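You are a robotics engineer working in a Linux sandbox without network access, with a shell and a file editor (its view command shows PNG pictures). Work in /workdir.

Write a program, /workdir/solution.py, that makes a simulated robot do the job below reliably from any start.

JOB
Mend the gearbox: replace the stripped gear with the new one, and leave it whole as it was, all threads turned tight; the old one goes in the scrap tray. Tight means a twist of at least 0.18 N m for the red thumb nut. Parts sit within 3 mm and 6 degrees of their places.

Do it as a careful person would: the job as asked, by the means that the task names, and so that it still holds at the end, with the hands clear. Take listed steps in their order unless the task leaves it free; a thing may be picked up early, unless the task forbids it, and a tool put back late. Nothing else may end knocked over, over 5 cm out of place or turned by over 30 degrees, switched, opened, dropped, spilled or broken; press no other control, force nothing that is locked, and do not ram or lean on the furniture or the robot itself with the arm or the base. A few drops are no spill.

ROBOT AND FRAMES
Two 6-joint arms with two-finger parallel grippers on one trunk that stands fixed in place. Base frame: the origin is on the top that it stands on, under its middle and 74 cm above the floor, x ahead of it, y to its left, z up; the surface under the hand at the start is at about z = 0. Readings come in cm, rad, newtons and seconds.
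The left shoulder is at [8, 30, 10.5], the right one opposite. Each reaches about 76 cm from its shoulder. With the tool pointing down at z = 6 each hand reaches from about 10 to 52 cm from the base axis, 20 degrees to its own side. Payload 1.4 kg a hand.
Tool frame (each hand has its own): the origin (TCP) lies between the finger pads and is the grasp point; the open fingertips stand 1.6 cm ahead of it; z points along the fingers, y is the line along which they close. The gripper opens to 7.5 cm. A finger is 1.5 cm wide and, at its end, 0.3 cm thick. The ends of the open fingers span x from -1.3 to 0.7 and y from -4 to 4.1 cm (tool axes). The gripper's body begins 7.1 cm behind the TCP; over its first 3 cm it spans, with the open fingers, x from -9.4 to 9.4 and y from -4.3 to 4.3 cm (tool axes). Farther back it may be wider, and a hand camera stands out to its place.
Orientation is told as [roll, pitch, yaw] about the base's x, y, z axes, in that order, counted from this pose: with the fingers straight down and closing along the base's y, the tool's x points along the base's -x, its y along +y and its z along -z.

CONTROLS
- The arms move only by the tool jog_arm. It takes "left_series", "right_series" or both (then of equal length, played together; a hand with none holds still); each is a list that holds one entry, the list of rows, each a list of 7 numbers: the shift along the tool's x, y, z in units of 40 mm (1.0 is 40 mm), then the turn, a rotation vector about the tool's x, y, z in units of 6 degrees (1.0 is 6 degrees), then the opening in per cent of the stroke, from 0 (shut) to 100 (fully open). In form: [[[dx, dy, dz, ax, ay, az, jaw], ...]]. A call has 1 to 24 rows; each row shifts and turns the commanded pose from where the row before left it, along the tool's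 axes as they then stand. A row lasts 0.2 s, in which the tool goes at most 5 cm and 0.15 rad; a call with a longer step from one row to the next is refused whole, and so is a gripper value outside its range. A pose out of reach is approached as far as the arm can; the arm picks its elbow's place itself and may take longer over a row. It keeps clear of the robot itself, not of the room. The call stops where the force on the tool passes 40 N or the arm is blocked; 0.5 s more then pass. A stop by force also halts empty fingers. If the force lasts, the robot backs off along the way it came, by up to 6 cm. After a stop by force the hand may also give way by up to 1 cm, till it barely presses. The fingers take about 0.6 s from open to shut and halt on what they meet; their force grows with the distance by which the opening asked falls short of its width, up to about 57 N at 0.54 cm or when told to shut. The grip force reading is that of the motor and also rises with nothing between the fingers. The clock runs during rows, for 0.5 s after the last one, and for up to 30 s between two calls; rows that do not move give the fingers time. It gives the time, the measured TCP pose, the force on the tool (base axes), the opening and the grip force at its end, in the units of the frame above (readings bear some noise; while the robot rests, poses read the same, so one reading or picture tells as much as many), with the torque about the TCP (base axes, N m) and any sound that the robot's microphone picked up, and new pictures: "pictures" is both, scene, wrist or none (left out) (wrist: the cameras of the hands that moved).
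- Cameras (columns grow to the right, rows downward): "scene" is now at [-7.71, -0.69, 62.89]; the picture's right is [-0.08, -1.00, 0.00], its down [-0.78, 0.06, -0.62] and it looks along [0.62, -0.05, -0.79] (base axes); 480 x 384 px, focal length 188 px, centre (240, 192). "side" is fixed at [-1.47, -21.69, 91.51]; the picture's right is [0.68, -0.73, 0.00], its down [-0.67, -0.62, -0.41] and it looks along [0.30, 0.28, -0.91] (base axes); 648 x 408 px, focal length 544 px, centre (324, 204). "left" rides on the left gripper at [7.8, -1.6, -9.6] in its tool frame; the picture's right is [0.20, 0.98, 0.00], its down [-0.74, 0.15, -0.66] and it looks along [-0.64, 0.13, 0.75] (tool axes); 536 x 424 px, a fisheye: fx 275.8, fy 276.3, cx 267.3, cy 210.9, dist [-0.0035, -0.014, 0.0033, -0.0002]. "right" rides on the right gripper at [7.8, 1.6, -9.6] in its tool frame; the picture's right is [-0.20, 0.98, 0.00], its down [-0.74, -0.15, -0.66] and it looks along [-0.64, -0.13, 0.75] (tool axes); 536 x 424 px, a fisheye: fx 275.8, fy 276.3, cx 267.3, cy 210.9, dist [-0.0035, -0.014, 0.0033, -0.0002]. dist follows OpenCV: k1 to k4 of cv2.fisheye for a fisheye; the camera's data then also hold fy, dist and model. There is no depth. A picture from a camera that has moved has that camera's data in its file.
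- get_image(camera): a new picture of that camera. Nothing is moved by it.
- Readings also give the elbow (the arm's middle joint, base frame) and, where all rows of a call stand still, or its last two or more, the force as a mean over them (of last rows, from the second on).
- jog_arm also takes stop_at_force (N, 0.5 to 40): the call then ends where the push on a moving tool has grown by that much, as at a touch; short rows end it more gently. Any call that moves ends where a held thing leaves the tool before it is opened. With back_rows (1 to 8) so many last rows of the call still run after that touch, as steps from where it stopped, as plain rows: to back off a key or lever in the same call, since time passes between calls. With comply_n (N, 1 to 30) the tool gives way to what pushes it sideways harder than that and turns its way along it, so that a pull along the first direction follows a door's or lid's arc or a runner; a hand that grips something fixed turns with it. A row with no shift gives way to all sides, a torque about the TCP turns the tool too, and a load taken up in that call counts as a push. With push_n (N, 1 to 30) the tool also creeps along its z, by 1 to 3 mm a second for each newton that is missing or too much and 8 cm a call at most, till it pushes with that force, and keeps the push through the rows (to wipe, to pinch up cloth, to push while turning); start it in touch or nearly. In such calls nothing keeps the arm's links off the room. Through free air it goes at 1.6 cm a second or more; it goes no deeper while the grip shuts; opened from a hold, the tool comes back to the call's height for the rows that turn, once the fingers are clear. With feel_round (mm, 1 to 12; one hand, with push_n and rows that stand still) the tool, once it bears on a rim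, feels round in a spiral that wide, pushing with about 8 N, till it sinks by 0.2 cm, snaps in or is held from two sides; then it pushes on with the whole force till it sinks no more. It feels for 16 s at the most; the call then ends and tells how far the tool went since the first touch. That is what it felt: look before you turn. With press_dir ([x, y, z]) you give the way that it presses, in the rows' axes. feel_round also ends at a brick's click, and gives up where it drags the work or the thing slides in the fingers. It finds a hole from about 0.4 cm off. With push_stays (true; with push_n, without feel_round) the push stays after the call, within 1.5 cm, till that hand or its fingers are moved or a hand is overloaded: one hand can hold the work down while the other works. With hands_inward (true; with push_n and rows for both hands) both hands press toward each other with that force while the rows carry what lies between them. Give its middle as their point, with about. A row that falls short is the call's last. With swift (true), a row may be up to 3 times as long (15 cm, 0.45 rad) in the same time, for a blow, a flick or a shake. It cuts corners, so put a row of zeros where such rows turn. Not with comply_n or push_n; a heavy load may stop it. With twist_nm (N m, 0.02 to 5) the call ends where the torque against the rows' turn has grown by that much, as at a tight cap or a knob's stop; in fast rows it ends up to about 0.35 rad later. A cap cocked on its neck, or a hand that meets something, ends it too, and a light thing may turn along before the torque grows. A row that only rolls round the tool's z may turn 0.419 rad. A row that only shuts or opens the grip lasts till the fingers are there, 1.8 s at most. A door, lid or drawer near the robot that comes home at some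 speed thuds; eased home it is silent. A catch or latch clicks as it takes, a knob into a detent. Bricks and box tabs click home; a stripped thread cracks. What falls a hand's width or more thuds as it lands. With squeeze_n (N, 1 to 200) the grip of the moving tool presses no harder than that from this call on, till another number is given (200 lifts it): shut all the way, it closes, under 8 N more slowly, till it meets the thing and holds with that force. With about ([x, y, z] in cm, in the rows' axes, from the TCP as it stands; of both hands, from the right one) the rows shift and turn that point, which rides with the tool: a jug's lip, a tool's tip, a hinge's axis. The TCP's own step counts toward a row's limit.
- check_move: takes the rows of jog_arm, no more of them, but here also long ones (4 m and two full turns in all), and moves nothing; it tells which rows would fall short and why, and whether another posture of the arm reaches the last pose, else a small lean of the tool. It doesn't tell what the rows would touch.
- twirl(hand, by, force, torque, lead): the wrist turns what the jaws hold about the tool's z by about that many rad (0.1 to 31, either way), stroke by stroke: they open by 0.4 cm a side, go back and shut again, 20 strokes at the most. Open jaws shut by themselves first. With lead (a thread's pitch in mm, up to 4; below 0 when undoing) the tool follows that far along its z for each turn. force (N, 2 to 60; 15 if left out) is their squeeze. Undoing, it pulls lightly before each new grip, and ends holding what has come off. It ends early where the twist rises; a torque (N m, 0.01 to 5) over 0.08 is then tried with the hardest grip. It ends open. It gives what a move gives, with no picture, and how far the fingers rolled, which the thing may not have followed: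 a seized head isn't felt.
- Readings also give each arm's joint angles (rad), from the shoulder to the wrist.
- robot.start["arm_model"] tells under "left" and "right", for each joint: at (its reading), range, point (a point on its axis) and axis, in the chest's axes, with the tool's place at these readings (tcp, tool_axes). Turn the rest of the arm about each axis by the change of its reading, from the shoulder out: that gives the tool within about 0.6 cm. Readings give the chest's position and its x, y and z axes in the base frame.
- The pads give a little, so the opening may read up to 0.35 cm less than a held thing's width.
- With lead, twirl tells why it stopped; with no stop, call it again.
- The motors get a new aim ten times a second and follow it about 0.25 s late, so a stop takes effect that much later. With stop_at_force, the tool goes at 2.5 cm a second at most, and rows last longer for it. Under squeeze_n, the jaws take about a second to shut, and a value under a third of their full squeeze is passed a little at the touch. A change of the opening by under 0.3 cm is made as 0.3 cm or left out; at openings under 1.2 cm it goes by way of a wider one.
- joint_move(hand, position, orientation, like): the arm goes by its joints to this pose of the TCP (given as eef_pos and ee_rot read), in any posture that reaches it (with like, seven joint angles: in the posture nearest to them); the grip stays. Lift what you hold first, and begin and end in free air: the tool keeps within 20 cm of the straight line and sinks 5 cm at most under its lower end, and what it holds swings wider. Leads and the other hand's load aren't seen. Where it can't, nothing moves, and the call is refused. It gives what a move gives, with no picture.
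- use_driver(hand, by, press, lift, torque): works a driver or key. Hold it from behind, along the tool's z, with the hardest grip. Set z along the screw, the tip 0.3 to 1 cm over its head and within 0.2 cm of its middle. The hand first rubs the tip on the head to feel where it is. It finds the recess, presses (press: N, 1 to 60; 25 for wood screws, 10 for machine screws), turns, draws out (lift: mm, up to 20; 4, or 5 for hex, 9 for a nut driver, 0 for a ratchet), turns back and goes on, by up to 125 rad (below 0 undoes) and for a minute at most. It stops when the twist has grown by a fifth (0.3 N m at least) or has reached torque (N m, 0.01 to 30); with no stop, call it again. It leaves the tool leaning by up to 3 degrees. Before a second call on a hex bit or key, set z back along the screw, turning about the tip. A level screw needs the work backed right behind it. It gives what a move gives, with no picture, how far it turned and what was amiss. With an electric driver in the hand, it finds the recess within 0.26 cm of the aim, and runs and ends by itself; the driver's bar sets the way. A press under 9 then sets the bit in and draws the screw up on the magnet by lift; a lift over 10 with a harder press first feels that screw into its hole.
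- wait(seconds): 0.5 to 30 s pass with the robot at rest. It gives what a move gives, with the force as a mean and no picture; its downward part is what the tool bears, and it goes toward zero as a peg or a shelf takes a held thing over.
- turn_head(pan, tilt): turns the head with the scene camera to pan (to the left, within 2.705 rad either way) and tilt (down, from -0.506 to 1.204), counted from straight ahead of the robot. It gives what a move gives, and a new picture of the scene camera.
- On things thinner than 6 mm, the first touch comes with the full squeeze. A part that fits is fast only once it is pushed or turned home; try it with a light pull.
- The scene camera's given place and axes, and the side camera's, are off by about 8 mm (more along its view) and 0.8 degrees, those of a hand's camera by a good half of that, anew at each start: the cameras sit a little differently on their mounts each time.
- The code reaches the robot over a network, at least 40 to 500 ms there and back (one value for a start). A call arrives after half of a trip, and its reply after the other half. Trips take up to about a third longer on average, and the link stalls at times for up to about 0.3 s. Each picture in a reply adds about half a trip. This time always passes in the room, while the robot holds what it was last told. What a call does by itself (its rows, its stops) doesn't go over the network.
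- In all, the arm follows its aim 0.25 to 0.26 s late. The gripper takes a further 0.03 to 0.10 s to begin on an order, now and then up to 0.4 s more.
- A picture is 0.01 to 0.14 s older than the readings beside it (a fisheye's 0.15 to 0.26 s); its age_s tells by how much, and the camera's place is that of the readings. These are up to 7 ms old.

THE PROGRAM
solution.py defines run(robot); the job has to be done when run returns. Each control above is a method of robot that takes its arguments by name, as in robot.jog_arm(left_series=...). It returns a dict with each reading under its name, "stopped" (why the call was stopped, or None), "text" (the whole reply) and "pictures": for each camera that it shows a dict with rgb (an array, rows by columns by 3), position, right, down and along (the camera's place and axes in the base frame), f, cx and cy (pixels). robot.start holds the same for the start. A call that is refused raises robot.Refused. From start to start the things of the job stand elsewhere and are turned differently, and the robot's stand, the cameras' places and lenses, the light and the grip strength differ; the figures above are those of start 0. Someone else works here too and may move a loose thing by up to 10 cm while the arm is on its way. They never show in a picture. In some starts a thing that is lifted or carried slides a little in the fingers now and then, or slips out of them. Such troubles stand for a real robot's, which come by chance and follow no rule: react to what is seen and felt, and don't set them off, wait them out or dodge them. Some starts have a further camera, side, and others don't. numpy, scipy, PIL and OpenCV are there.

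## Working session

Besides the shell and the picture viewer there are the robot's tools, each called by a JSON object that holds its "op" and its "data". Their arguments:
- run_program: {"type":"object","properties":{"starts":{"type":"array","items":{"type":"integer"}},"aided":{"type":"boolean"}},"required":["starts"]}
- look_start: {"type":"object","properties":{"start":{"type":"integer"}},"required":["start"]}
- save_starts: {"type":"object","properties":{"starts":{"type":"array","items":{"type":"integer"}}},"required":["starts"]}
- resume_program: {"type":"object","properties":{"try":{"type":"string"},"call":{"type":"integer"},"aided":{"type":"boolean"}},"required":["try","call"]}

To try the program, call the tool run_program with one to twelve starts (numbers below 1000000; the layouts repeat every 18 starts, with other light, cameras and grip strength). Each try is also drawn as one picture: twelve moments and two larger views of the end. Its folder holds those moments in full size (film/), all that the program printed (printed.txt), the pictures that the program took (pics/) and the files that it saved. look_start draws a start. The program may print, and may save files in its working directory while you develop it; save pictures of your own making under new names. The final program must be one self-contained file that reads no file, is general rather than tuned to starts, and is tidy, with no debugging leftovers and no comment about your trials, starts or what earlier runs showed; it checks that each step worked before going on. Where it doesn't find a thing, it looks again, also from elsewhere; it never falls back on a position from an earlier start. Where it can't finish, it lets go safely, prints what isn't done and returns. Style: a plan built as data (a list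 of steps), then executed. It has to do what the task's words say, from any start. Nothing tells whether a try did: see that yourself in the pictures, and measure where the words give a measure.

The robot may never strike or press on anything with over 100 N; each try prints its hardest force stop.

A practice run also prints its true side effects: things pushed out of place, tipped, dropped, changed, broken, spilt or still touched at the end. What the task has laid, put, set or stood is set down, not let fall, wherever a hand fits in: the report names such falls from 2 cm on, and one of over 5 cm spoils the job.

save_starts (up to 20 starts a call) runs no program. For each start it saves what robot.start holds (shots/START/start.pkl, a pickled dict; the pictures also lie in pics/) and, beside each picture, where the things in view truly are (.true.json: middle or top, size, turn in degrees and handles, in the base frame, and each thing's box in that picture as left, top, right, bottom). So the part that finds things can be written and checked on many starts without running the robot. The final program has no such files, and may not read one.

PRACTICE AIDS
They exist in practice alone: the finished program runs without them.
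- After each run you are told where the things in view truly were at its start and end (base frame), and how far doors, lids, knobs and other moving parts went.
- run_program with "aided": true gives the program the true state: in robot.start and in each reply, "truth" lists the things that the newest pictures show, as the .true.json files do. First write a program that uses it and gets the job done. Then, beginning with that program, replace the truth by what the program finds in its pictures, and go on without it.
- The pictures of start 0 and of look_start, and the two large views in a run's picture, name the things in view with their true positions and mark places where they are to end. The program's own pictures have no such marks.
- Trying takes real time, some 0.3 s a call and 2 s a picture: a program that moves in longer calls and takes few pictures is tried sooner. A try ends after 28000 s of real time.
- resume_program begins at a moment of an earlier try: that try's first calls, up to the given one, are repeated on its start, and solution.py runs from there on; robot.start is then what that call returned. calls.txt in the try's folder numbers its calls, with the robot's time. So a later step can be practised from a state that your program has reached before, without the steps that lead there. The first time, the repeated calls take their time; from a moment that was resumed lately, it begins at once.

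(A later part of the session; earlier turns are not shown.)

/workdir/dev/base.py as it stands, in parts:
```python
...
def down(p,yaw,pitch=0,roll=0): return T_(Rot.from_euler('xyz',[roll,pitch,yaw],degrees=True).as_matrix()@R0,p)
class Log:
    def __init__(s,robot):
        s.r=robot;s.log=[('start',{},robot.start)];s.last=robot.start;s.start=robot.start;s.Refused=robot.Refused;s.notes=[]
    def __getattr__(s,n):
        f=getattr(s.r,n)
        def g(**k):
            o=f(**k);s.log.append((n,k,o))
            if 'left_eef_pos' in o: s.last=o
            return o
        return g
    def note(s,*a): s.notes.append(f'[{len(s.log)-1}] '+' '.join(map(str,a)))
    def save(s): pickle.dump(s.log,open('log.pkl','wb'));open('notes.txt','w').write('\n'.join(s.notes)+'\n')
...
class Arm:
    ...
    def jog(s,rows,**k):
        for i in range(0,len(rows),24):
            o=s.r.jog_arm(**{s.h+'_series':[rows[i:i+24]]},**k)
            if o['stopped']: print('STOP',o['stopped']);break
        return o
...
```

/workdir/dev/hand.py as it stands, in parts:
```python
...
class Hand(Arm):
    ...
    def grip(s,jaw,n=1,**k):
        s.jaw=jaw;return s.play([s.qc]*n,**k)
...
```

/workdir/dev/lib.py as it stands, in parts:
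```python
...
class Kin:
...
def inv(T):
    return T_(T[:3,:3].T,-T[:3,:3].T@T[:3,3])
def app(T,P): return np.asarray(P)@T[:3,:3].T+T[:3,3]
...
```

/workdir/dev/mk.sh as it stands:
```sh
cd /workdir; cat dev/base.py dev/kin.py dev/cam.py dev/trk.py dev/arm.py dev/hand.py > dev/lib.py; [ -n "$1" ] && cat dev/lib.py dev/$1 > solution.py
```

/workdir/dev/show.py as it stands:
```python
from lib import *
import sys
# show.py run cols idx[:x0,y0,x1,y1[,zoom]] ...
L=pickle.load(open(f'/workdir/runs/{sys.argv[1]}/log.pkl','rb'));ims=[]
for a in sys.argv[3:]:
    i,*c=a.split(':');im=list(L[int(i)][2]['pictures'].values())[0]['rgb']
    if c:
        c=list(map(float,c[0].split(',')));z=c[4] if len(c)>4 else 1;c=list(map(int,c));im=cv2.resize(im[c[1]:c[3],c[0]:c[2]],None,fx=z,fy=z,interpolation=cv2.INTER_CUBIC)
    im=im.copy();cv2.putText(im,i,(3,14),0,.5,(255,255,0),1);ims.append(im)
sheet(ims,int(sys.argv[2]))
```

```bash
cd /workdir; cat dev/trk.py dev/arm.py dev/hand.py dev/e4.py; cat show.py
```

```text
from scipy import ndimage
DIM=dict(a=9.6,b=3.7,h=5.2,a2=7.31,b2=3.41,zf=2.72,sx=10.2,sy=4.8,zp=2.28,sr=0.25)
def seg(p,q,side,ch,step=0.3,trim=0.15):
    p,q=np.array(p,float),np.array(q,float);L=np.linalg.norm(q-p);n=max(2,int(L/step+0.5))
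    t=np.linspace(trim/L,1-trim/L,n)[:,None]
    return np.c_[p+t*(q-p),np.tile(np.r_[(q-p)/L,side,ch],(n,1))]
def ring(c,r,sign,ch,n=24):
    t=np.arange(n)*2*np.pi/n;u=np.c_[np.cos(t),np.sin(t),0*t]
    return np.c_[c+r*u,np.c_[-u[:,1],u[:,0],0*t],sign*u,np.full(n,ch)]
def rect(a,b,z,sign,ch,n=None):
    E=[]
    for s in (1,-1):
        E.append(seg([-a,s*b,z],[a,s*b,z],[0,s*sign,0],ch,step=2*a/(n[0] if n else 50)))
        E.append(seg([s*a,-b,z],[s*a,b,z],[s*sign,0,0],ch,step=2*b/(n[1] if n else 24)))
    return E
def case_edges(d=DIM):
    E=rect(d['a'],d['b'],d['h'],-1,2)+rect(d['a2'],d['b2'],d['h'],1,2,(40,22))+rect(d['a2'],d['b2'],d['zf'],-1,2,(40,22))
    for sx in (1,-1):
        for sy in (1,-1): E.append(ring([sx*d['sx'],sy*d['sy'],d['zp']],d['sr'],1,0,10))
    return np.vstack(E)
def hit_box(P,C,lo,hi):
    D=C-P;D=np.where(np.abs(D)<1e-9,1e-9,D);t0=(np.array(lo)-P)/D;t1=(np.array(hi)-P)/D
    a=np.minimum(t0,t1).max(1);b=np.maximum(t0,t1).min(1);return (np.maximum(a,0)<np.minimum(b,1))
def hit_cyl(P,C,c,r,z0,z1):
    D=C-P;t0=np.clip((z0-P[:,2])/D[:,2],0,1);t1=np.clip((z1-P[:,2])/D[:,2],0,1);lo=np.minimum(t0,t1);hi=np.maximum(t0,t1)
    t=np.clip(((np.array(c)-P[:,:2])*D[:,:2]).sum(1)/np.maximum((D[:,:2]**2).sum(1),1e-9),lo,hi)
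    return (hi>lo)&(np.linalg.norm(P[:,:2]+t[:,None]*D[:,:2]-c,axis=1)<r)
def case_visible(E,C,nuts=(1,-1),cover=True):
    P=E[:,:3];d=DIM;v=np.ones(len(P),bool)
    top=P+(C-P)*((d['h']-P[:,2])/(C[2]-P[:,2]))[:,None]
    floor=np.abs(P[:,2]-d['zf'])<0.2;plate=P[:,2]<d['zf']-0.25
    v&=~floor|((np.abs(top[:,0])<d['a2']-0.15)&(np.abs(top[:,1])<d['b2']-0.15))
    v&=~plate|~hit_box(P,C,[-d['a']-.15,-d['b']-.15,d['zp']+.05],[d['a']+.15,d['b']+.15,5.7])
    inner=(~floor)&(~plate)&(np.abs(P[:,0])<d['a2']+.1)&(np.abs(P[:,1])<d['b2']+.1)
    u=(C-P)/np.linalg.norm(C-P,axis=1)[:,None]
    v&=~inner|((u*E[:,6:9]).sum(1)<-0.06)
    for x,r in ((-4.8,1.7),(-1.16,2.5),(3.68,2.9)):
        v&=~hit_cyl(P,C,[x,0],r,2.8,3.6)&~hit_cyl(P,C,[x,0],0.95,2.8,5.1)
    for s in (1,-1): v&=~(hit_cyl(P,C,[8.4*s,0],1.45,5.6,7.2) if s in nuts else hit_cyl(P,C,[8.4*s,0],0.4,5.3,6.4))
    if cover: v&=~hit_box(P,C,[-2.15,-.75,5.6],[2.15,.75,7.6])
    return v
def channels(rgb,sig=0.6):
    return cv2.GaussianBlur(rgb.astype(np.float32),(0,0),sig)
def sample(img,uv):
    return cv2.remap(img,uv[...,0].astype(np.float32),uv[...,1].astype(np.float32),cv2.INTER_CUBIC,borderMode=cv2.BORDER_REPLICATE)
def normals(pic,T,E):
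    uv=pic.proj(app(T,E[:,:3]));t=pic.proj(app(T,E[:,:3]+0.01*E[:,3:6]))-uv;t/=np.linalg.norm(t,axis=1)[:,None]
    n=np.c_[-t[:,1],t[:,0]];sd=pic.proj(app(T,E[:,:3]+0.01*E[:,6:9]))-uv
    return uv,t,n*np.sign((n*sd).sum(1))[:,None]
def find_edges(pic,img,free,T,E,reach,gmin=4):
    uv,t,n=normals(pic,T,E);s=np.arange(-reach-1,reach+1.01,0.5);ch=E[:,9].astype(int)
    pts=uv[:,None]+s[None,:,None]*n[:,None]
    prof=sum(sample(img,pts+k*t[:,None]) for k in (-1,0,1))[np.arange(len(E)),:,ch]/3
    ok=cv2.remap(free,pts[...,0].astype(np.float32),pts[...,1].astype(np.float32),cv2.INTER_NEAREST,borderValue=0)>0
    g=prof[:,2:]-prof[:,:-2];lvl=(prof[:,2:]+prof[:,:-2])/2;s=s[1:-1];ok=ok[:,1:-1]
    peak=(g[:,1:-1]>=g[:,:-2])&(g[:,1:-1]>g[:,2:])&ok[:,1:-1]
    sc=np.where(peak,np.sqrt(np.maximum(g[:,1:-1],0))*np.exp(-0.5*(s[1:-1]/reach)**2),0)
    j=sc.argmax(1)+1;i=np.arange(len(E));a,b,c=g[i,j-1],g[i,j],g[i,j+1]
    off=s[j]+0.25*(a-c)/np.minimum(a-2*b+c,-1e-6)
    inview=ok[:,len(s)//2];good=(sc.max(1)>0)&(b>gmin)&inview
    return uv+off[:,None]*n,n,np.where(good,np.minimum(b/15,1),0),inview
def solve(pic,T,P,uv,n,w,scale,T0=None,sig=None):
    for it in range(5):
        f=lambda v:((pic.proj(app(T@vec(v),P))-uv)*n).sum(1)
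        r=f(np.zeros(6));J=np.array([(f(np.eye(6)[k]*1e-4)-r)/1e-4 for k in range(6)]).T
        W=w/(1+(r/scale)**2)**2;H=J.T@(J*W[:,None])/scale**2;b=J.T@(W*r)/scale**2
        H+=np.diag(1/np.array([2,2,2,.15,.15,.15])**2)
        T=T@vec(-np.linalg.solve(H,b))
    return T,r
def free_mask(pic):
    h,w=pic.rgb.shape[:2];y,x=np.mgrid[:h,:w]
    m=(np.hypot(x-pic.c[0],y-pic.c[1])<270)&(x>1)&(y>1)&(x<w-2)&(y<330)
    dark=(cv2.GaussianBlur(pic.rgb,(0,0),1).max(2)<45).astype(np.uint8);dark=cv2.morphologyEx(dark,cv2.MORPH_OPEN,np.ones((3,3)))
    n,l=cv2.connectedComponents(dark);k=np.unique(l[330:,150:400]);body=np.isin(l,k[k>0]).astype(np.uint8)
    return (m&~(cv2.dilate(body,np.ones((7,7)))>0)).astype(np.uint8)
def track(pic,T,nuts=(1,-1),cover=True,reaches=(12,8,5,3,2,2),E0=None):
    img=channels(pic.rgb);free=free_mask(pic);E0=case_edges() if E0 is None else E0
    for reach in reaches:
        vis=case_visible(E0,inv(T)[:3,3],nuts,cover);E=E0[vis]
        uv,n,w,inview=find_edges(pic,img,free,T,E,reach)
        T,r=solve(pic,T,E[:,:3],uv,n,w,max(0.6,reach/2.5))
    return T,dict(E=E,uv=uv,n=n,w=w,r=r,vis=vis,inview=inview,inl=int(((np.abs(r)<0.7)&(w>0)).sum()),N=int(inview.sum()))
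def draw(pic,T,info,z=2):
    im=cv2.resize(pic.rgb,None,fx=z,fy=z,interpolation=cv2.INTER_CUBIC)
    for p,w,r,v in zip(pic.proj(app(T,info['E'][:,:3])),info['w'],info['r'],info['inview']):
        if v: cv2.circle(im,tuple(int(round(x*16)) for x in (p+.5)*z-.5),16,(0,255,0) if w>0 and abs(r)<0.7 else (255,0,255),-1,cv2.LINE_AA,4)
    return im
def sheet(ims,cols,path='/workdir/dev/v.png'):
    h=max(i.shape[0] for i in ims);w=max(i.shape[1] for i in ims);rows=(len(ims)+cols-1)//cols;S=np.zeros((h*rows,w*cols,3),np.uint8)
    for k,i in enumerate(ims): S[k//cols*h:k//cols*h+i.shape[0],k%cols*w:k%cols*w+i.shape[1]]=i
    cv2.imwrite(path,S[...,::-1])
MOUNT={'right':[7.8141, 1.6117, -9.7106, -0.5146, -0.6324, 1.6902],'left':[7.8137, -1.6174, -9.6511, -0.5996, -0.4884, 1.3037]}
FINGER=np.array([[.595,2.39,-5.175],[.60,.735,-1.185],[.575,.26,1.57],[.45,.015,1.64],[-.80,-.035,1.24],[-5.7,.245,-4.27]])
def finger_edges(w,V=None):
    E=[];v=FINGER if V is None else V
    for s in (-1,1):
        P=np.c_[v[:,0],s*(w/2+v[:,1]),v[:,2]]
        for k,(n,side,a,b) in enumerate([(24,[0,s,0],.05,.95),(12,[0,s,0],.1,.9),(2,[0,0,1],.4,.6),(3,[0,-s,0.5],.15,.6),(30,[0,-s,0],.06,.8)]):
            t=np.linspace(a,b,n)[:,None];d=P[k+1]-P[k];E.append(np.c_[P[k]+t*d,np.tile(np.r_[d/np.linalg.norm(d),side,0],(n,1))])
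    return np.vstack(E)
def fit_mount(items,h,V=None):
    M=vec(np.array(MOUNT[h]));x=np.zeros(6);SIG=np.array([.3,.3,.5,.005,.005,.005]);free=np.ones((424,536),np.uint8);imgs=[channels(p.rgb) for p,w in items];pic=items[0][0]
    for reach in [20,14,10,6,4,3,2,2,2]:
        Es=[finger_edges(w,V) for p,w in items];obs=[find_edges(p,img,free,inv(M@vec(x)),E,reach) for (p,w),img,E in zip(items,imgs,Es)]
        P=np.vstack(Es)[:,:3];uv,n,wt=[np.concatenate([o[k] for o in obs]) for k in range(3)]
        f=lambda x:((pic.proj(app(inv(M@vec(x)),P))-uv)*n).sum(1)
        for it in range(2):
            r=f(x);J=np.array([(f(x+np.eye(6)[k]*1e-5)-r)/1e-5 for k in range(6)]).T;sc=max(0.6,reach/2.5);W=wt/(1+(r/sc)**2)**2/sc**2
            x=x-np.linalg.solve(J.T@(J*W[:,None])+np.diag(1/SIG**2),J.T@(W*r)+x/SIG**2)
    return M@vec(x),((np.abs(r)<0.7)&(wt>0)).mean()
def row(A,B,jaw):
    D=inv(A)@B;return [*map(float,D[:3,3]/4),*map(float,np.degrees(Rot.from_matrix(D[:3,:3]).as_rotvec())/6),float(jaw)]
class Arm:
    def __init__(s,r,h):
        s.r=r;s.h=h;s.K=Kin(r.start,h);s.jaw=100;s.qc=s.q()
    def pose(s): return pose(s.r.last,s.h)
    def q(s): return s.K.ik(s.pose(),s.K.q(s.r.last,s.h))
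    def play(s,qs,**k):
        for i in range(0,len(qs),24):
            Ts=[s.K.fk(q) for q in [s.qc]+list(qs[i:i+24])]
            o=s.r.jog_arm(**{s.h+'_series':[[row(a,b,s.jaw) for a,b in zip(Ts,Ts[1:])]]},**k)
            s.qc=np.array(qs[i:i+24][-1]);o['qc']=s.qc.copy();o['q']=s.q();o['hand']=s.h
            if o['stopped'] or 'out of reach' in o['text']:
                print('STOP',s.h,[l for l in o['text'].split('\n') if 'reach' in l or 'stopped' in l]);s.qc=s.q();break
        return o
    def ok(s,q,m=0.01): return q is not None and (q>s.K.lim[:,0]+m).all() and (q<s.K.lim[:,1]-m).all()
    def goq(s,q,step=3.0,nmin=1,**k):
        n=nmin
        while True:
            qs=[s.qc+(q-s.qc)*(i+1)/n for i in range(n)];Ts=[s.K.fk(x) for x in [s.qc]+qs]
            D=np.array([unvec(inv(a)@b) for a,b in zip(Ts,Ts[1:])])
            if np.linalg.norm(D[:,:3],axis=1).max()<=step and np.linalg.norm(D[:,3:],axis=1).max()<=0.13: break
            n+=1
        return s.play(qs,**k)
    def solve(s,B):
        for lean in range(0,40,1):
            d=B[:2,3]-s.K.pt[0,:2];ax=np.array([d[1],-d[0],0])/np.linalg.norm(d)
            C=B.copy();C[:3,:3]=Rot.from_rotvec(ax*np.radians(lean)).as_matrix()@B[:3,:3]
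            q=s.K.ik(C,s.qc)
            if s.ok(q,0.03): return q
    def go(s,B,**k): return s.goq(s.solve(B),**k)
from scipy.optimize import least_squares
PLAY=np.array([5,9,9,7,7,8])*1e-3
class Hand(Arm):
    def __init__(s,r,h,W):
        super().__init__(r,h);s.W=W;s.dq=np.zeros(6);s.fix=np.eye(4);s.M=vec(np.array(MOUNT[h]));s.views=[];s.shots=[(Pic(r.start['pictures'][h]),7.5)]
    def tool(s): return s.fix@s.K.fk(s.q()+s.dq)
    def width(s): return s.r.last[s.h+'_width']
    def snap(s):
        o=s.r.get_image(camera=s.h);s.truth=o.get('truth');return Pic(o['pictures'][s.h])
    def solve(s,B,m=0.02):
        B=inv(s.fix)@B
        for lean in np.arange(0,40,.5):
            d=B[:2,3]-s.K.pt[0,:2];ax=np.array([d[1],-d[0],0])/np.linalg.norm(d)
            C=B.copy();C[:3,:3]=Rot.from_rotvec(ax*np.radians(lean)).as_matrix()@B[:3,:3]
            q=s.K.ik(C,s.qc+s.dq)
            if q is not None and s.ok(q-s.dq,m): return q-s.dq
    def line(s,B,step=1.0,**k):
        A=s.fix@s.K.fk(s.qc+s.dq);v=unvec(inv(A)@B);n=max(1,int(np.ceil(max(np.linalg.norm(v[:3])/step,np.linalg.norm(v[3:])/0.1))))
        return s.play([s.solve(A@vec(v*(i+1)/n)) for i in range(n)],**k)
    def settle(s,B,tol=0.07,tries=10):
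        qt=s.solve(B)
        for i in range(tries):
            q=s.q();T,J=s.K.fk(q+s.dq,True);e=J@(qt-q)
            if np.linalg.norm(e[:2])<tol and abs(e[2])<2*tol and np.linalg.norm(e[3:])<0.015: break
            d=qt-q
            if abs(e[2])<2*tol and np.linalg.norm(e[3:])<0.012 and np.linalg.norm(e[:2])<0.25:
                d=np.zeros(6);d[3:5]=np.linalg.solve(J[:2,3:5],e[:2])
            c=np.where(np.abs(d)>0.0015,q+d+PLAY*np.sign(d),q)
            stuck=(np.abs(d)>0.0015)&((c-s.qc)*np.sign(d)<0.002);c=np.where(stuck,s.qc+0.002*np.sign(d),c)
            s.play([c,c])
        s.r.note(s.h,'settle',i,e[:3].round(2),np.degrees(e[3:]).round(1))
    def see(s,nuts=(1,-1),cover=True,reaches=(8,5,3,2,2),G=None):
        pic=s.snap();T,info=track(pic,inv(s.tool()@s.M)@s.W.G,nuts,cover,reaches)
        old=s.tool();s.fix=s.W.G@inv(T)@inv(s.M)@inv(s.K.fk(s.q()+s.dq));s.views.append((s.q(),T))
        s.r.note(s.h,'see',info['inl'],info['N'],(s.tool()[:3,3]-old[:3,3]).round(2),np.degrees(unvec(s.tool()@inv(old))[3:]).round(1))
        return pic
    def calibrate(s,poses,**k):
        for B in poses:
            s.go(B,nmin=3);s.r.wait(seconds=0.5);p=s.see(reaches=(30,20,14,10,6,4,3,2,2),**k);s.shots.append((p,7.5))
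        s.M,ql=fit_mount(s.shots,s.h)
        def res(x):
            r=[]
            for q,T in s.views:
                A=s.K.fk(q+x);B=s.W.G@inv(T)@inv(s.M);r.append(np.r_[A[:3,3]-B[:3,3],unvec(A@inv(B))[3:]*20])
            return np.r_[np.ravel(r)/0.1,x/0.03]
        s.dq=least_squares(res,np.zeros(6)).x;s.fix=np.eye(4);s.r.note(s.h,'dq',np.degrees(s.dq).round(1),ql)
    def grip(s,jaw,n=1,**k):
        s.jaw=jaw;return s.play([s.qc]*n,**k)
class World: pass
def brief(o,h): return [l for l in o['text'].split('\n') if not l.startswith(('left_' if h=='right' else 'right_','chest','head','time',h+'_elbow',h+'_joint',h+' joints'))]
def tr(h,*names): return [(t['name'][:9],t['centre'],t['yaw'],t['tilt']) for t in h.truth if 'centre' in t and any(n in t['name'] for n in names)]
def run(robot):
    r=Log(robot)
    try: main(r)
    finally: r.save()
def roll(a,q6,rate=0.41):
    n=max(1,int(np.ceil(abs(q6-a.qc[5])/rate)));d=(q6-a.qc[5])/n*(1 if a.h=='right' else -1)
    a.qc[5]=q6;return [[0,0,0,0,0,float(np.degrees(d)/6),float(a.jaw)]]*n
def jaw(a,j):
    a.jaw=j;return [[0,0,0,0,0,0,float(j)]]
def main(r):
    W=World();g=thing(r.start,'gearbox case')[0];W.G=G_(g['centre'],g['yaw']);c=W.G[:3,3];H={};rng=np.random.default_rng(0)
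    h,s='right',1
    a=Hand(r,h,W);a.go(down([30,-27*s,14],30*s))
    a.calibrate([down(c+[3,-4*s,12],y*s) for y in (50,20,-10)])
    P=c+[13,0,0];a.jaw=0
    a.line(down(P+[0,0,12],30));a.line(down(P+[0,0,3],30))
    for z in (2.2,1.8,1.4,1.0,0.6,0.2,-0.4,-1.0,-.4,.2,.6,1,1.4,1.8,2.2,2.6,3):
        a.line(down(P+[0,0,z],30));o=r.wait(seconds=1);r.note(z,(a.tool()[:3,3]-P).round(2),o[h+'_mean force'] if h+'_mean force' in o else o[h+'_force'],(1000*(a.qc-a.q())).round())
    for i in range(60):
        d=rng.uniform(2,8,6)*rng.choice([-1,1],6)*1e-3;a.play([a.q()+d+PLAY*np.sign(d)]*(1+i%2))
        if i%10==9: a.line(down(P+[0,0,4],30))
    a.line(down(P+[0,0,12],30))
    p=app(W.G,[8.4*s,0,0]);yaw=10*s;a.jaw=50
    a.line(down(p+[0,0,12],yaw),step=3);a.line(down(p+[0,0,9.5],yaw));a.settle(down(p+[0,0,9.3],yaw));a.see();a.settle(down(p+[0,0,9.3],yaw))
    a.line(down(p+[0,0,7.7],yaw),step=.5);a.settle(down(p+[0,0,7.7],yaw));a.see();a.settle(down(p+[0,0,7.7],yaw));a.see()
    a.play([a.q()]*2);r.note(tr(a,'nut','case'))
    def st(o): r.note((a.tool()[:3,3]-p).round(2),round(a.q()[5],3),round(a.qc[5]-a.q()[5],3),o[h+'_force'],o[h+'_ft_torque'],a.width(),o[h+'_grasp_force'],o['stopped'],[l for l in o['text'].split('\n') if 'sound' in l or 'heard' in l])
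    sg=1 if h=='right' else -1
    st(a.jog(jaw(a,0),squeeze_n=30));a.see()
    for i in range(12): st(a.jog(roll(a,a.qc[5]-0.015*sg)*1+jaw(a,0)))
    a.see();r.note(tr(a,'nut','case'))
    st(a.jog(roll(a,-1.9*sg)))
    for i in range(14):
        st(a.jog(jaw(a,47)+roll(a,1.9*sg)+jaw(a,47)));st(a.jog(jaw(a,0)+roll(a,-1.9*sg),squeeze_n=12));a.snap();r.note(tr(a,'nut')[1:])
        if i>=8:
            q=a.qc.copy();T=a.K.fk(q);T[2,3]+=1.0;z=a.tool()[2,3];st(a.play([a.K.ik(T,q)]*2))
            if a.tool()[2,3]>z+0.3: break
            st(a.play([q]*2))
    a.line(down(p+[0,0,9.5],np.degrees(Rot.from_matrix(a.tool()[:3,:3]@R0).as_euler('xyz')[2])));a.line(down(p+[0,0,9.5],yaw));a.see(nuts=(-1,));r.note(tr(a,'nut'),a.tool()[:3,3].round(2))cat: show.py: No such file or directory
```

View /workdir/start0/pics/000_side.png

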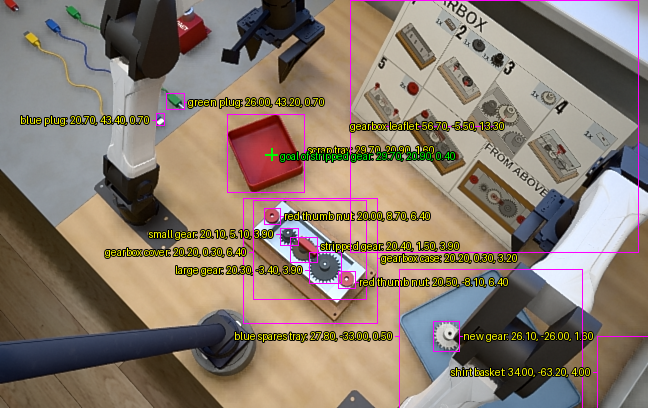

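```bash
cd /workdir; cat dev/show.py; cat runs/006_start1/notes.txt | cut -c1-220; cat dev/lay.py; python3 dev/lay.py 2>/dev/null | head -40; nproc
```

```text
from lib import *
import sys
# show.py run cols idx[:x0,y0,x1,y1[,zoom]] ...
L=pickle.load(open(f'/workdir/runs/{sys.argv[1]}/log.pkl','rb'));ims=[]
for a in sys.argv[3:]:
    i,*c=a.split(':');im=list(L[int(i)][2]['pictures'].values())[0]['rgb']
    if c:
        c=list(map(float,c[0].split(',')));z=c[4] if len(c)>4 else 1;c=list(map(int,c));im=cv2.resize(im[c[1]:c[3],c[0]:c[2]],None,fx=z,fy=z,interpolation=cv2.INTER_CUBIC)
    im=im.copy();cv2.putText(im,i,(3,14),0,.5,(255,255,0),1);ims.append(im)
sheet(ims,int(sys.argv[2]))
[4] right see 201 223 [-0.53  0.01 -0.95] [-1.  -1.6 -0.5]
[7] right see 297 304 [ 0.04  0.35 -0.03] [-0.3  0.1  0.2]
[10] right see 257 268 [ 0.15  0.12 -0.01] [0.  0.3 0.1]
[10] right dq [ 1.1 -0.4  0.6 -0.5  1.7  1.4] 0.9894366197183099
[14] 2.2 [-0.05  0.17  2.92] [-0.05, 0.35, 0.58] [ -3.  13.   9. -12.   0.  -8.]
[16] 1.8 [-0.04  0.17  2.54] [-0.25, 0.04, 0.32] [ -3.  13.  10. -13.   0.  -9.]
[18] 1.4 [0.01 0.18 2.  ] [-0.35, -0.16, 0.38] [ -2.   9.  11. -12.   1.  -8.]
[20] 1.0 [0.08 0.23 1.76] [-0.36, 0.41, 3.3] [ -1.  14.  11. -10.   2.  -7.]
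[22] 0.6 [0.08 0.24 1.75] [0.97, 1.13, 5.2] [ -2.  17.  20. -23.   2.  -7.]
[24] 0.2 [0.08 0.25 1.73] [1.27, 1.3, 7.98] [ -2.  21.  29. -36.   2.  -7.]
[26] -0.4 [0.05 0.24 1.69] [0.97, 1.19, 9.6] [ -2.  41.  21. -35.   3.  -7.]
[28] -1.0 [0.05 0.24 1.66] [0.56, 0.89, 11.55] [ -2.  48.  32. -54.   3.  -7.]
[30] -0.4 [0.06 0.23 1.71] [0.87, 1.1, 8.97] [ -1.  41.  21. -36.   3.  -7.]
[32] 0.2 [0.03 0.26 1.73] [0.08, 0.03, 6.2] [ -2.  35.   9. -16.   3.  -6.]
[34] 0.6 [0.05 0.24 1.74] [-0.84, -0.48, 4.45] [-2. 30.  0. -4.  2. -7.]
[36] 1 [0.05 0.22 1.76] [-1.54, -0.92, 2.08] [-1. 24. -6.  6.  4. -7.]
[38] 1.4 [-0.09  0.17  1.78] [-1.19, -1.22, -0.14] [ -3.  21. -16.  14.   3.  -7.]
[40] 1.8 [-0.14  0.14  1.98] [-1.06, -0.6, -0.19] [ -3.  15. -15.  13.   2.  -7.]
[42] 2.2 [-0.15  0.1   2.24] [-1.03, -1.02, -0.28] [ -3.  10. -14.  11.   3.  -6.]
[44] 2.6 [-0.18  0.05  2.51] [-0.94, -0.88, -0.09] [ -2.   7. -15.  11.   2.  -7.]
[46] 3 [-0.19  0.04  2.83] [-0.68, -0.57, -0.46] [ -2.   4. -13.  10.   2.  -7.]
[119] right settle 4 [ 0.03  0.04 -0.07] [ 0.4  0.1 -0.4]
[120] right see 209 215 [ 0.11 -0.01  0.04] [ 0.2 -0.  -0.2]
[122] right settle 2 [ 0.    0.04 -0.12] [-0.  -0.2 -0. ]
[124] right settle 1 [0.   0.04 0.02] [ 0.1  0.  -0. ]
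[125] right see 184 189 [ 0.   -0.06  0.02] [-0.1  0.1  0.1]
[126] right settle 1 [ 0.03  0.01 -0.03] [-0.  -0.3 -0.1]
[127] right see 184 191 [ 0.01 -0.02 -0.02] [-0.1 -0.1 -0. ]
[128] [('gearbox c', [21.0, -3.2, 3.2], -86.0, 0), ('red thumb', [20.5, 5.2, 6.4], -86.0, 0), ('red thumb', [21.6, -11.6, 6.4], -86.0, 0)]
import json,pickle,glob,sys
for s in map(int,sys.argv[1:]):
    st=pickle.load(open(f'shots/{s}/start.pkl','rb'))
    seen={}
    for f in sorted(glob.glob(f'shots/{s}/pics/*.true.json')):
        for t in json.load(open(f))['things']:
            if 'centre' in t: seen[(t['name'],tuple(t['centre']))]=t
    print('==',s,list(st['pictures']),st['head pan, tilt'],st['left_eef_pos'],st['right_eef_pos'],st['chest position'], 'f',st['pictures']['scene']['f'],st['pictures']['left']['f'], st['pictures']['scene']['position'])
    oth=[]
    for (n,c),t in seen.items():
        if any(k in n for k in ['gear','nut','tray']): print('   ',n,c,t['size'],t['yaw'],t['foot_top_z'])
        else: oth.append((n,c))
    print('    others',oth)
2
```

```bash
cd /workdir; python3 - <<'E'
import re
s=open('dev/base.py').read()
s=s.replace("""        s.r=robot;s.log=[('start',{},robot.start)];s.last=robot.start;s.start=robot.start;s.Refused=robot.Refused;s.notes=[]
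    def __getattr__(s,n):
        f=getattr(s.r,n)
        def g(**k):
            o=f(**k);s.log.append((n,k,o))""","""        s.old=[]
        if RESUME: s.old=pickle.load(open(f'/workdir/runs/{RESUME[0]}/log.pkl','rb'))[:RESUME[1]+1]
        s.start=s.old[0][2] if s.old else robot.start
        s.r=robot;s.log=[('start',{},s.start)];s.last=s.start;s.Refused=robot.Refused;s.notes=[]
    def __getattr__(s,n):
        f=getattr(s.r,n)
        def g(**k):
            if len(s.log)<len(s.old):
                m,_,o=s.old[len(s.log)];assert m==n,(len(s.log),m,n)
            else: o=f(**k)
            s.log.append((n,k,o))""")
s=s.replace("class Log:","RESUME=None\nclass Log:")
open('dev/base.py','w').write(s)
s=open('dev/hand.py').read()
s=s.replace("    def grip(s,","    def jog(s,rows,**k): return s.r.jog_arm(**{s.h+'_series':[rows]},**k)\n    def grip(s,")
open('dev/hand.py','w').write(s)
E
sh dev/mk.sh e4.py; echo "RESUME=('006_start1',128)" >> solution.py; tail -3 runs/006_start1/calls.txt
```

```text
126 128.9 s jog_arm
127 129.0 s get_image
128 130.0 s jog_arm
```

{"op": "resume_program", "data": {"try": "006_start1", "call": 128, "aided": true}}

```text
start 1: the program ran to its end; ended at 224 s after 53 calls; force stops 0; side effects: gear nut1 is still touched; picture: runs/007_start1/film.png
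truly, at the start (base frame, cm): gearbox case middle [21.0, -3.2, 3.2], turned -86.0 degrees; small gear middle [20.7, 1.6, 3.9], turned -86.0 degrees; large gear middle [21.3, -6.9, 3.9], turned -86.0 degrees; new gear middle [26.2, -25.4, 1.6], turned -78.0 degrees; gearbox cover middle [21.0, -3.2, 6.4], turned -86.0 degrees; red thumb nut middle [20.5, 5.2, 6.4], turned -86.0 degrees; red thumb nut middle [21.6, -11.6, 6.4], turned -86.0 degrees; stripped gear middle [21.1, -2.0, 3.9], turned -78.0 degrees; scrap tray top [24.0, 23.1, 0.4], turned -101.0 degrees; blue spares tray middle [30.6, -31.1, 0.5], turned -86.0 degrees; scrap tray middle [24.0, 23.1, 1.6], turned -101.0 degrees; green plug middle [26.0, 43.2, 0.7], turned 180.0 degrees; blue plug middle [20.7, 43.4, 0.7], turned -180.0 degrees; yellow plug middle [15.5, 43.2, 0.7], turned 180.0 degrees; gearbox leaflet middle [56.4, 1.7, 13.3], turned -99.0 degrees; shirt basket middle [34.0, -63.2, 4.0], turned 180.0 degrees
truly, at the end (base frame, cm): gearbox case middle [21.1, -3.2, 3.2], turned -86.0 degrees; small gear middle [20.8, 1.6, 3.9], turned -86.0 degrees; large gear middle [21.3, -6.9, 3.9], turned -86.0 degrees; new gear middle [26.2, -25.4, 1.6], turned -78.0 degrees; gearbox cover middle [21.1, -3.2, 6.4], turned -86.0 degrees; red thumb nut middle [20.5, 5.2, 6.4], turned -86.0 degrees; red thumb nut middle [13.5, -10.0, 8.8], turned -94.0 degrees; stripped gear middle [21.2, -2.0, 3.9], turned -78.0 degrees; scrap tray top [24.0, 23.1, 0.4], turned -101.0 degrees; scrap tray middle [24.0, 23.1, 1.6], turned -101.0 degrees; green plug middle [26.0, 43.2, 0.7], turned 180.0 degrees; blue plug middle [20.7, 43.4, 0.7], turned -180.0 degrees; blue spares tray middle [30.6, -31.1,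 0.5], turned -86.0 degrees; yellow plug middle [15.5, 43.2, 0.7], turned 180.0 degrees; gearbox leaflet middle [56.4, 1.7, 13.3], turned -99.0 degrees
```

```bash
cd /workdir; tail -n +29 runs/007_start1/notes.txt | cut -c1-200; cat runs/007_start1/printed.txt | tail -5
```

```text
[128] [('gearbox c', [21.0, -3.2, 3.2], -86.0, 0), ('red thumb', [20.5, 5.2, 6.4], -86.0, 0), ('red thumb', [21.6, -11.6, 6.4], -86.0, 0)]
[129] [ 0.02 -0.07  7.71] 0.569 -0.0 [-1.3, -1.1, 0.3] [0.08, -0.02, 0.03] 2.48 29.2 None []
[130] right see 187 194 [-0.03  0.06  0.01] [ 0.2 -0.   0.1]
[131] [-0.04  0.01  7.72] 0.565 -0.011 [-0.5, -0.2, -0.4] [0.05, -0.04, -0.05] 2.48 29.3 None []
[132] [-0.05  0.01  7.72] 0.56 -0.021 [-1.5, 0.0, 0.7] [0.01, -0.05, -0.07] 2.48 28.7 None []
[133] [-0.07  0.02  7.72] 0.55 -0.026 [0.0, -0.6, -0.6] [-0.04, -0.01, -0.07] 2.48 29.8 None []
[134] [-0.06  0.04  7.71] 0.54 -0.032 [-0.5, -1.4, -0.5] [-0.1, 0.02, -0.05] 2.48 29.2 None []
[135] [-0.05  0.03  7.71] 0.523 -0.029 [-1.3, 0.1, -1.0] [-0.05, 0.03, -0.08] 2.48 28.9 None []
[136] [-0.06  0.03  7.72] 0.516 -0.037 [-0.6, -0.5, 0.6] [-0.11, -0.01, -0.07] 2.48 28.9 None []
[137] [-0.06  0.03  7.72] 0.497 -0.033 [0.7, 0.5, -0.4] [-0.21, -0.01, -0.07] 2.48 29.4 None []
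[138] [-0.06  0.03  7.72] 0.489 -0.041 [0.1, -0.8, -0.7] [-0.18, -0.06, -0.06] 2.48 29.4 None []
[139] [-0.05  0.02  7.72] 0.472 -0.039 [0.1, 0.5, -0.9] [-0.24, -0.06, -0.06] 2.48 29.8 None []
[140] [-0.06  0.01  7.73] 0.456 -0.037 [-1.9, -1.3, 0.2] [-0.2, -0.09, -0.04] 2.48 29.7 None []
[141] [-0.06  0.02  7.72] 0.449 -0.045 [-0.9, -0.1, 0.0] [-0.21, -0.02, -0.06] 2.48 29.2 None []
[142] [-0.06  0.02  7.73] 0.431 -0.042 [0.1, -0.7, 0.2] [-0.16, -0.02, -0.06] 2.48 29.5 None []
[143] right see 195 207 [ 0.03 -0.04 -0.01] [-0.1 -0.  -0.3]
[143] [('gearbox c', [21.0, -3.2, 3.2], -86.0, 0), ('red thumb', [20.5, 5.2, 6.4], -86.0, 0), ('red thumb', [21.6, -11.6, 6.4], -78.0, 0)]
[144] [ 0.05 -0.03  7.86] -1.602 -0.298 [0.5, 0.2, -0.1] [0.24, -0.24, -0.05] 2.48 29.6 None []
[145] [0.32 0.24 7.69] 1.813 0.087 [1.0, 0.7, 0.3] [0.0, -0.04, 0.02] 3.49 0.1 None []
[146] [ 0.16 -0.04  7.88] -1.608 -0.292 [1.6, 0.4, 0.9] [-0.12, 0.1, -0.02] 2.52 11.9 None []
[147] [('red thumb', [21.6, -11.6, 6.5], -93.0, 0)]
[148] [0.34 0.18 7.78] 1.815 0.085 [0.3, 0.6, 0.2] [0.03, 0.02, 0.02] 3.53 0.1 None []
[149] [ 0.12 -0.07  7.99] -1.601 -0.299 [0.7, -0.3, 0.5] [0.14, -0.07, -0.05] 2.52 10.1 None []
[150] [('red thumb', [21.6, -11.6, 6.6], 122.0, 0)]
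[151] [0.27 0.34 7.77] 1.817 0.083 [0.6, 0.5, 1.6] [0.01, -0.04, 0.06] 3.53 0.1 None []
[152] [ 0.26 -0.11  7.95] -1.611 -0.289 [0.3, -0.5, 0.6] [0.12, -0.05, -0.05] 2.52 9.6 None []
[153] [('red thumb', [21.6, -11.6, 6.6], -22.0, 0)]
[154] [0.36 0.2  7.72] 1.814 0.086 [1.0, -0.1, 1.0] [-0.01, -0.03, 0.0] 3.53 0.1 None []
[155] [ 0.19 -0.07  7.86] -1.605 -0.295 [0.6, 1.8, 1.9] [-0.03, 0.04, -0.05] 2.48 8.1 None []
[156] [('red thumb', [21.6, -11.6, 6.7], -166.0, 0)]
[157] [0.24 0.17 7.86] 1.812 0.088 [1.5, 0.3, 0.8] [-0.02, -0.01, -0.02] 3.49 0.1 None []
[158] [ 0.2  -0.1   8.06] -1.614 -0.286 [1.2, 1.2, 1.5] [-0.05, 0.01, -0.01] 2.48 9.6 None []
[159] [('red thumb', [21.6, -11.6, 6.7], 49.0, 0)]
[160] [0.32 0.21 7.68] 1.814 0.086 [-0.1, 0.4, 0.2] [0.02, -0.05, 0.0] 3.49 0.1 None []
[161] [ 0.19 -0.07  7.92] -1.612 -0.288 [1.5, 0.8, 1.1] [-0.12, 0.12, -0.05] 2.52 11.4 None []
[162] [('red thumb', [21.6, -11.6, 6.8], -97.0, 0)]
[163] [0.36 0.24 7.88] 1.815 0.085 [0.2, 0.5, 0.7] [-0.01, -0.02, -0.03] 3.53 0.0 None []
[164] [ 0.22 -0.11  8.04] -1.61 -0.29 [0.9, -0.1, 0.4] [-0.01, 0.08, 0.01] 2.52 10.7 None []
[165] [('red thumb', [21.6, -11.6, 6.9], 119.0, 0)]
[166] [0.24 0.18 7.74] 1.815 0.085 [-0.1, 0.0, 0.6] [0.02, 0.01, -0.01] 3.53 0.0 None []
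[167] [ 0.24 -0.11  7.94] -1.609 -0.291 [0.7, -1.0, -0.4] [-0.05, 0.04, -0.05] 2.52 10.6 None []
[168] [('red thumb', [21.6, -11.6, 6.9], -25.0, 0)]
[169] [0.36 0.24 7.74] 1.816 0.084 [0.1, 0.9, 0.8] [-0.01, 0.01, 0.0] 3.53 0.1 None []
[170] [ 0.28 -0.1   7.98] -1.618 -0.282 [1.9, 0.7, -0.4] [-0.06, 0.0, -0.02] 2.52 9.5 None []
[171] [('red thumb', [21.6, -11.6, 7.0], -170.0, 0)]
[172] [ 0.23 -0.22  8.01] -1.621 -0.279 [1.2, -0.8, -7.5] [0.04, -0.06, -0.06] 2.52 8.8 None []
[173] [ 0.25 -0.11  8.  ] -1.62 -0.28 [1.1, 0.9, 0.8] [0.02, 0.02, 0.01] 2.52 8.7 None []
[174] [0.29 0.25 7.8 ] 1.814 0.086 [1.3, 1.0, 0.0] [0.0, -0.02, 0.02] 3.53 0.2 None []
[175] [ 0.2  -0.05  8.  ] -1.609 -0.291 [0.3, -1.1, 0.4] [0.01, 0.02, 0.0] 2.48 9.4 None []
[176] [('red thumb', [21.6, -11.5, 7.1], 45.0, 0)]
[177] [ 0.1  -0.29  8.51] -1.615 -0.285 [0.3, -0.4, -1.0] [0.0, -0.04, 0.03] 2.48 9.0 None []
[181] right see 152 189 [-0.21  0.08 -0.13] [-0.3  0.1  1. ]
[181] [('red thumb', [20.5, 5.2, 6.4], -86.0, 0), ('red thumb', [13.5, -10.0, 8.8], -94.0, 0)] [ 13.34 -10.11   9.59]
```

```bash
cd /workdir/dev; sh mk.sh; cd /workdir/dev; python3 - <<'E'
from lib import *
L=pickle.load(open('../runs/007_start1/log.pkl','rb'))
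for i in list(range(142,150))+[170,172,173,174,175,177,178,179,180]:
    n,k,o=L[i]
    if 'right_eef_pos' in o: print(i,o['time_s'],o['right_joint angles'],o['right_ee_rot'],o['right_eef_pos'],len(k['right_series'][0]),np.round(k['right_series'][0][-1],2),np.round(np.sum(k['right_series'][0],0)[5]*6,1))
print(L[146][2]['text'])
E
```

```text
142 143.7 [0.771, 0.052, 0.0, 1.962, 1.131, 1.536, 0.431] [0.03, 0.019, 0.34] [21.54, -11.53, 7.84] 2 [0. 0. 0. 0. 0. 0. 0.] -0.9
144 145.6 [1.028, -0.105, 0.0, 2.107, 1.15, 1.531, -1.602] [0.009, -0.04, 2.63] [21.53, -11.45, 7.8] 6 [ 0.    0.    0.    0.    0.   -3.64  0.  ] -131.1
145 148.7 [0.675, -0.133, 0.0, 2.14, 1.145, 1.539, 1.813] [-0.018, 0.03, -1.14] [21.8, -11.2, 7.89] 12 [ 0.  0.  0.  0.  0.  0. 47.] 217.7
146 152.3 [1.031, -0.106, 0.0, 2.108, 1.148, 1.541, -1.607] [0.007, -0.03, 2.639] [21.64, -11.46, 7.82] 11 [ 0.    0.    0.    0.    0.   -3.63  0.  ] -217.7
148 155.8 [0.674, -0.143, 0.0, 2.143, 1.141, 1.541, 1.813] [-0.007, 0.028, -1.14] [21.81, -11.26, 7.98] 12 [ 0.  0.  0.  0.  0.  0. 47.] 217.7
149 159.3 [1.03, -0.11, 0.0, 2.107, 1.15, 1.539, -1.602] [0.004, -0.031, 2.632] [21.6, -11.49, 7.93] 11 [ 0.    0.    0.    0.    0.   -3.63  0.  ] -217.7
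170 206.1 [1.023, -0.108, 0.0, 2.105, 1.152, 1.538, -1.618] [0.005, -0.033, 2.641] [21.76, -11.52, 7.92] 11 [ 0.    0.    0.    0.    0.   -3.63  0.  ] -217.7
172 207.2 [1.023, -0.11, 0.0, 2.105, 1.157, 1.539, -1.621] [0.01, -0.033, 2.644] [21.71, -11.64, 7.95] 2 [0. 0. 0. 0. 0. 0. 0.] -0.0
173 208.1 [1.025, -0.11, 0.0, 2.107, 1.152, 1.538, -1.62] [0.005, -0.033, 2.644] [21.73, -11.53, 7.94] 2 [0. 0. 0. 0. 0. 0. 0.] 0.0
174 211.3 [0.679, -0.138, 0.0, 2.138, 1.147, 1.543, 1.813] [-0.012, 0.026, -1.135] [21.76, -11.19, 8.0] 12 [ 0.  0.  0.  0.  0.  0. 47.] 217.7
175 214.7 [1.028, -0.112, 0.0, 2.108, 1.148, 1.539, -1.609] [0.002, -0.032, 2.637] [21.68, -11.47, 7.94] 11 [ 0.    0.    0.    0.    0.   -3.63  0.  ] -217.7
177 215.7 [1.028, -0.115, 0.0, 2.091, 1.18, 1.539, -1.614] [0.012, -0.031, 2.642] [21.58, -11.71, 8.45] 2 [0. 0. 0. 0. 0. 0. 0.] -0.0
178 218.1 [1.379, -0.182, 0.0, 2.098, 1.222, 1.536, -1.267] [0.007, -0.033, 2.644] [13.61, -10.0, 9.63] 9 [-0.22  0.08 -0.02 -0.01  0.    0.01  0.  ] 0.5
179 223.5 [1.049, -0.11, 0.0, 2.037, 1.213, 1.541, 0.749] [0.023, 0.019, 0.3] [13.45, -10.08, 9.91] 24 [ 0.    0.   -0.   -0.   -0.    0.94  0.  ] 135.2
180 224.2 [1.037, -0.124, 0.0, 2.049, 1.213, 1.541, 0.834] [0.023, 0.019, 0.202] [13.43, -10.12, 9.91] 1 [ 0.    0.   -0.   -0.   -0.    0.94  0.  ] 5.6
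time_s: 152.3
left_eef_pos: [39.69, 29.53, 11.26]
left_ee_rot: [-0.01, 0.016, 0.002]
left_force: [0.0, -0.3, -0.1]
left_ft_torque: [0.04, 0.0, 0.05]
left_width: 7.49
left_grasp_force: 0.0
left_joint angles: [0.009, 0.44, 0.0, 1.339, 1.379, 1.56, 0.01]
left_elbow: [19.2, 29.91, 34.42]
right_eef_pos: [21.64, -11.46, 7.82]
right_ee_rot: [0.007, -0.03, 2.639]
right_force: [1.6, 0.4, 0.9]
right_ft_torque: [-0.12, 0.1, -0.02]
right_width: 2.52
right_grasp_force: 11.9
right_joint angles: [1.031, -0.106, 0.0, 2.108, 1.148, 1.541, -1.607]
right_elbow: [5.6, -30.7, 36.8]
right joints allow a turn about the tool's z of: [4.014, -0.349]
chest position: [-0.01, -0.0, 10.5]
chest axes: [[1.0, 0.0, 0.0], [0.0, 1.0, 0.0], [0.0, 0.0, 1.0]]
head pan, tilt: [-0.202, 1.038]
```

```bash
cd /workdir/dev; python3 - <<'E'
from lib import *
L=pickle.load(open('../runs/007_start1/log.pkl','rb'))
st=L[0][2]
for h in ('right','left'):
    m=st['arm_model'][h]
    for k in m: print(h,k,np.round(m[k],3).tolist() if not isinstance(m[k],str) else m[k])
    K=Kin(st,h);print('axis6 in tool',app(inv(K.T0),K.pt[5]).round(2),(K.T0[:3,:3].T@K.ax[5]).round(3))
print(st.keys())
E
```

```text
right at [0.008, 0.46, 0.0, 1.287, 1.427, 1.563, 0.012]
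right range [[-2.583, 3.019], [-1.536, 2.059], [0.0, 0.0], [0.035, 3.054], [-1.536, 1.536], [0.035, 3.107], [-2.059, 2.059]]
right point [[6.0, -30.0, -4.09], [8.0, -29.98, 0.0], [8.0, -29.98, 0.0], [19.72, -29.88, 23.66], [44.9, -29.68, 25.26], [48.6, -29.65, 17.74], [44.54, -29.66, 14.34]]
right axis [[0.0, 0.0, 1.0], [-0.008, 1.0, 0.0], [0.0, 0.0, 0.0], [-0.008, 1.0, 0.0], [-0.008, 1.0, 0.0], [-0.999, -0.008, 0.033], [-0.033, 0.007, -0.999]]Traceback (most recent call last):
  File "<stdin>", line 6, in <module>
    return _wrapfunc(a, 'round', decimals=decimals, out=out)
    return _wrapit(obj, method, *args, **kwds)
    result = getattr(arr, method)(*args, **kwds)
numpy._core._exceptions._UFuncOutputCastingError: Cannot cast ufunc 'multiply' output from dtype('float64') to dtype('bool') with casting rule 'same_kind'
```

```bash
cd /workdir/dev; python3 - <<'E'
from lib import *
L=pickle.load(open('../runs/007_start1/log.pkl','rb'))
st=L[0][2]
for h in ('right','left'):
    m=st['arm_model'][h]
    print({k:v for k,v in m.items() if k not in('point','range')})
    K=Kin(st,h);print('axis6 in tool',app(inv(K.T0),K.pt[5]).round(2),(K.T0[:3,:3].T@K.ax[5]).round(3),'axis5',app(inv(K.T0),K.pt[4]).round(2),(K.T0[:3,:3].T@K.ax[4]).round(3),K.lim.tolist())
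print(list(st.keys()))
E
```

```text
{'at': [0.0082, 0.46024, 0.0, 1.28701, 1.42716, 1.56329, 0.01152], 'axis': [[0.0, 0.0, 1.0], [-0.0082, 1.0, 0.0], [0.0, 0.0, 0.0], [-0.0082, 1.0, 0.0], [-0.0082, 1.0, 0.0], [-0.9994, -0.0082, 0.0327], [-0.0328, 0.0073, -0.9994]], 'slides': [False, False, False, False, False, False, False], 'tcp': [39.71, -29.55, 1.39], 'tool_axes': [[-0.9995, 0.0033, 0.0328], [0.0036, 1.0, 0.0072], [-0.0328, 0.0073, -0.9994]]}
axis6 in tool [ -4.4   0.  -13.1] [ 0. -0.  1.] axis5 [ -8.35   0.05 -16.63] [ 1.    -0.012  0.   ] [[-2.58309, 3.01942], [-1.53589, 2.05949], [0.03491, 3.05433], [-1.53589, 1.53589], [0.03491, 3.10669], [-2.05949, 2.05949]]
{'at': [0.00785, 0.43982, 0.0, 1.33867, 1.37864, 1.56032, 0.00942], 'axis': [[0.0, 0.0, -1.0], [0.0079, 1.0, 0.0], [0.0, 0.0, 0.0], [0.0079, 1.0, 0.0], [0.0079, 1.0, 0.0], [0.9999, -0.0079, -0.0154], [0.0155, 0.0103, 0.9998]], 'slides': [False, False, False, False, False, False, False], 'tcp': [39.68, 29.52, 0.76], 'tool_axes': [[-0.9999, -0.0016, 0.0155], [-0.0017, 0.9999, -0.0102], [-0.0155, -0.0103, -0.9998]]}
axis6 in tool [ -4.4  -0.  -13.1] [-0.  0. -1.] axis5 [ -8.34  -0.03 -16.62] [-1.    -0.009 -0.   ] [[-2.58309, 3.01942], [-1.53589, 2.05949], [0.03491, 3.05433], [-1.53589, 1.53589], [0.03491, 3.10669], [-2.05949, 2.05949]]
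['stopped', 'text', 'time_s', 'left_eef_pos', 'left_ee_rot', 'left_force', 'left_ft_torque', 'left_width', 'left_grasp_force', 'left_joint angles', 'left_elbow', 'right_eef_pos', 'right_ee_rot', 'right_force', 'right_ft_torque', 'right_width', 'right_grasp_force', 'right_joint angles', 'right_elbow', 'chest position', 'chest axes', 'head pan, tilt', 'truth', 'pictures', 'arm_model']
```

```bash
cd /workdir/dev
python3 - <<'E'
from lib import *
import matplotlib; matplotlib.use('Agg'); import matplotlib.pyplot as plt
L=pickle.load(open('../runs/006_start1/log.pkl','rb'))
D=[(i,o['qc'],o['q']) for i,(n,k,o) in enumerate(L) if 'qc' in o]
fig,ax=plt.subplots(2,3,figsize=(13,7))
for j in range(6):
    x=[];y=[];c=[]
    for (i0,c0,q0),(i,c1,q1) in zip(D,D[1:]):
        if 48<i<115 and abs(c1-c0).max()<0.05: x.append((c1[j]-q0[j])*1e3);y.append((q1[j]-q0[j])*1e3);c.append(len(L[i][1]['right_series'][0]))
    a=ax.flat[j];a.scatter(x,y,c=c,s=12);a.grid();a.set_title(f'j{j+1} step vs (cmd-q0)')
plt.tight_layout();plt.savefig('v.png',dpi=70)
E
```

```text
Traceback (most recent call last):
  File "<stdin>", line 2, in <module>
ModuleNotFoundError: No module named 'matplotlib'
```

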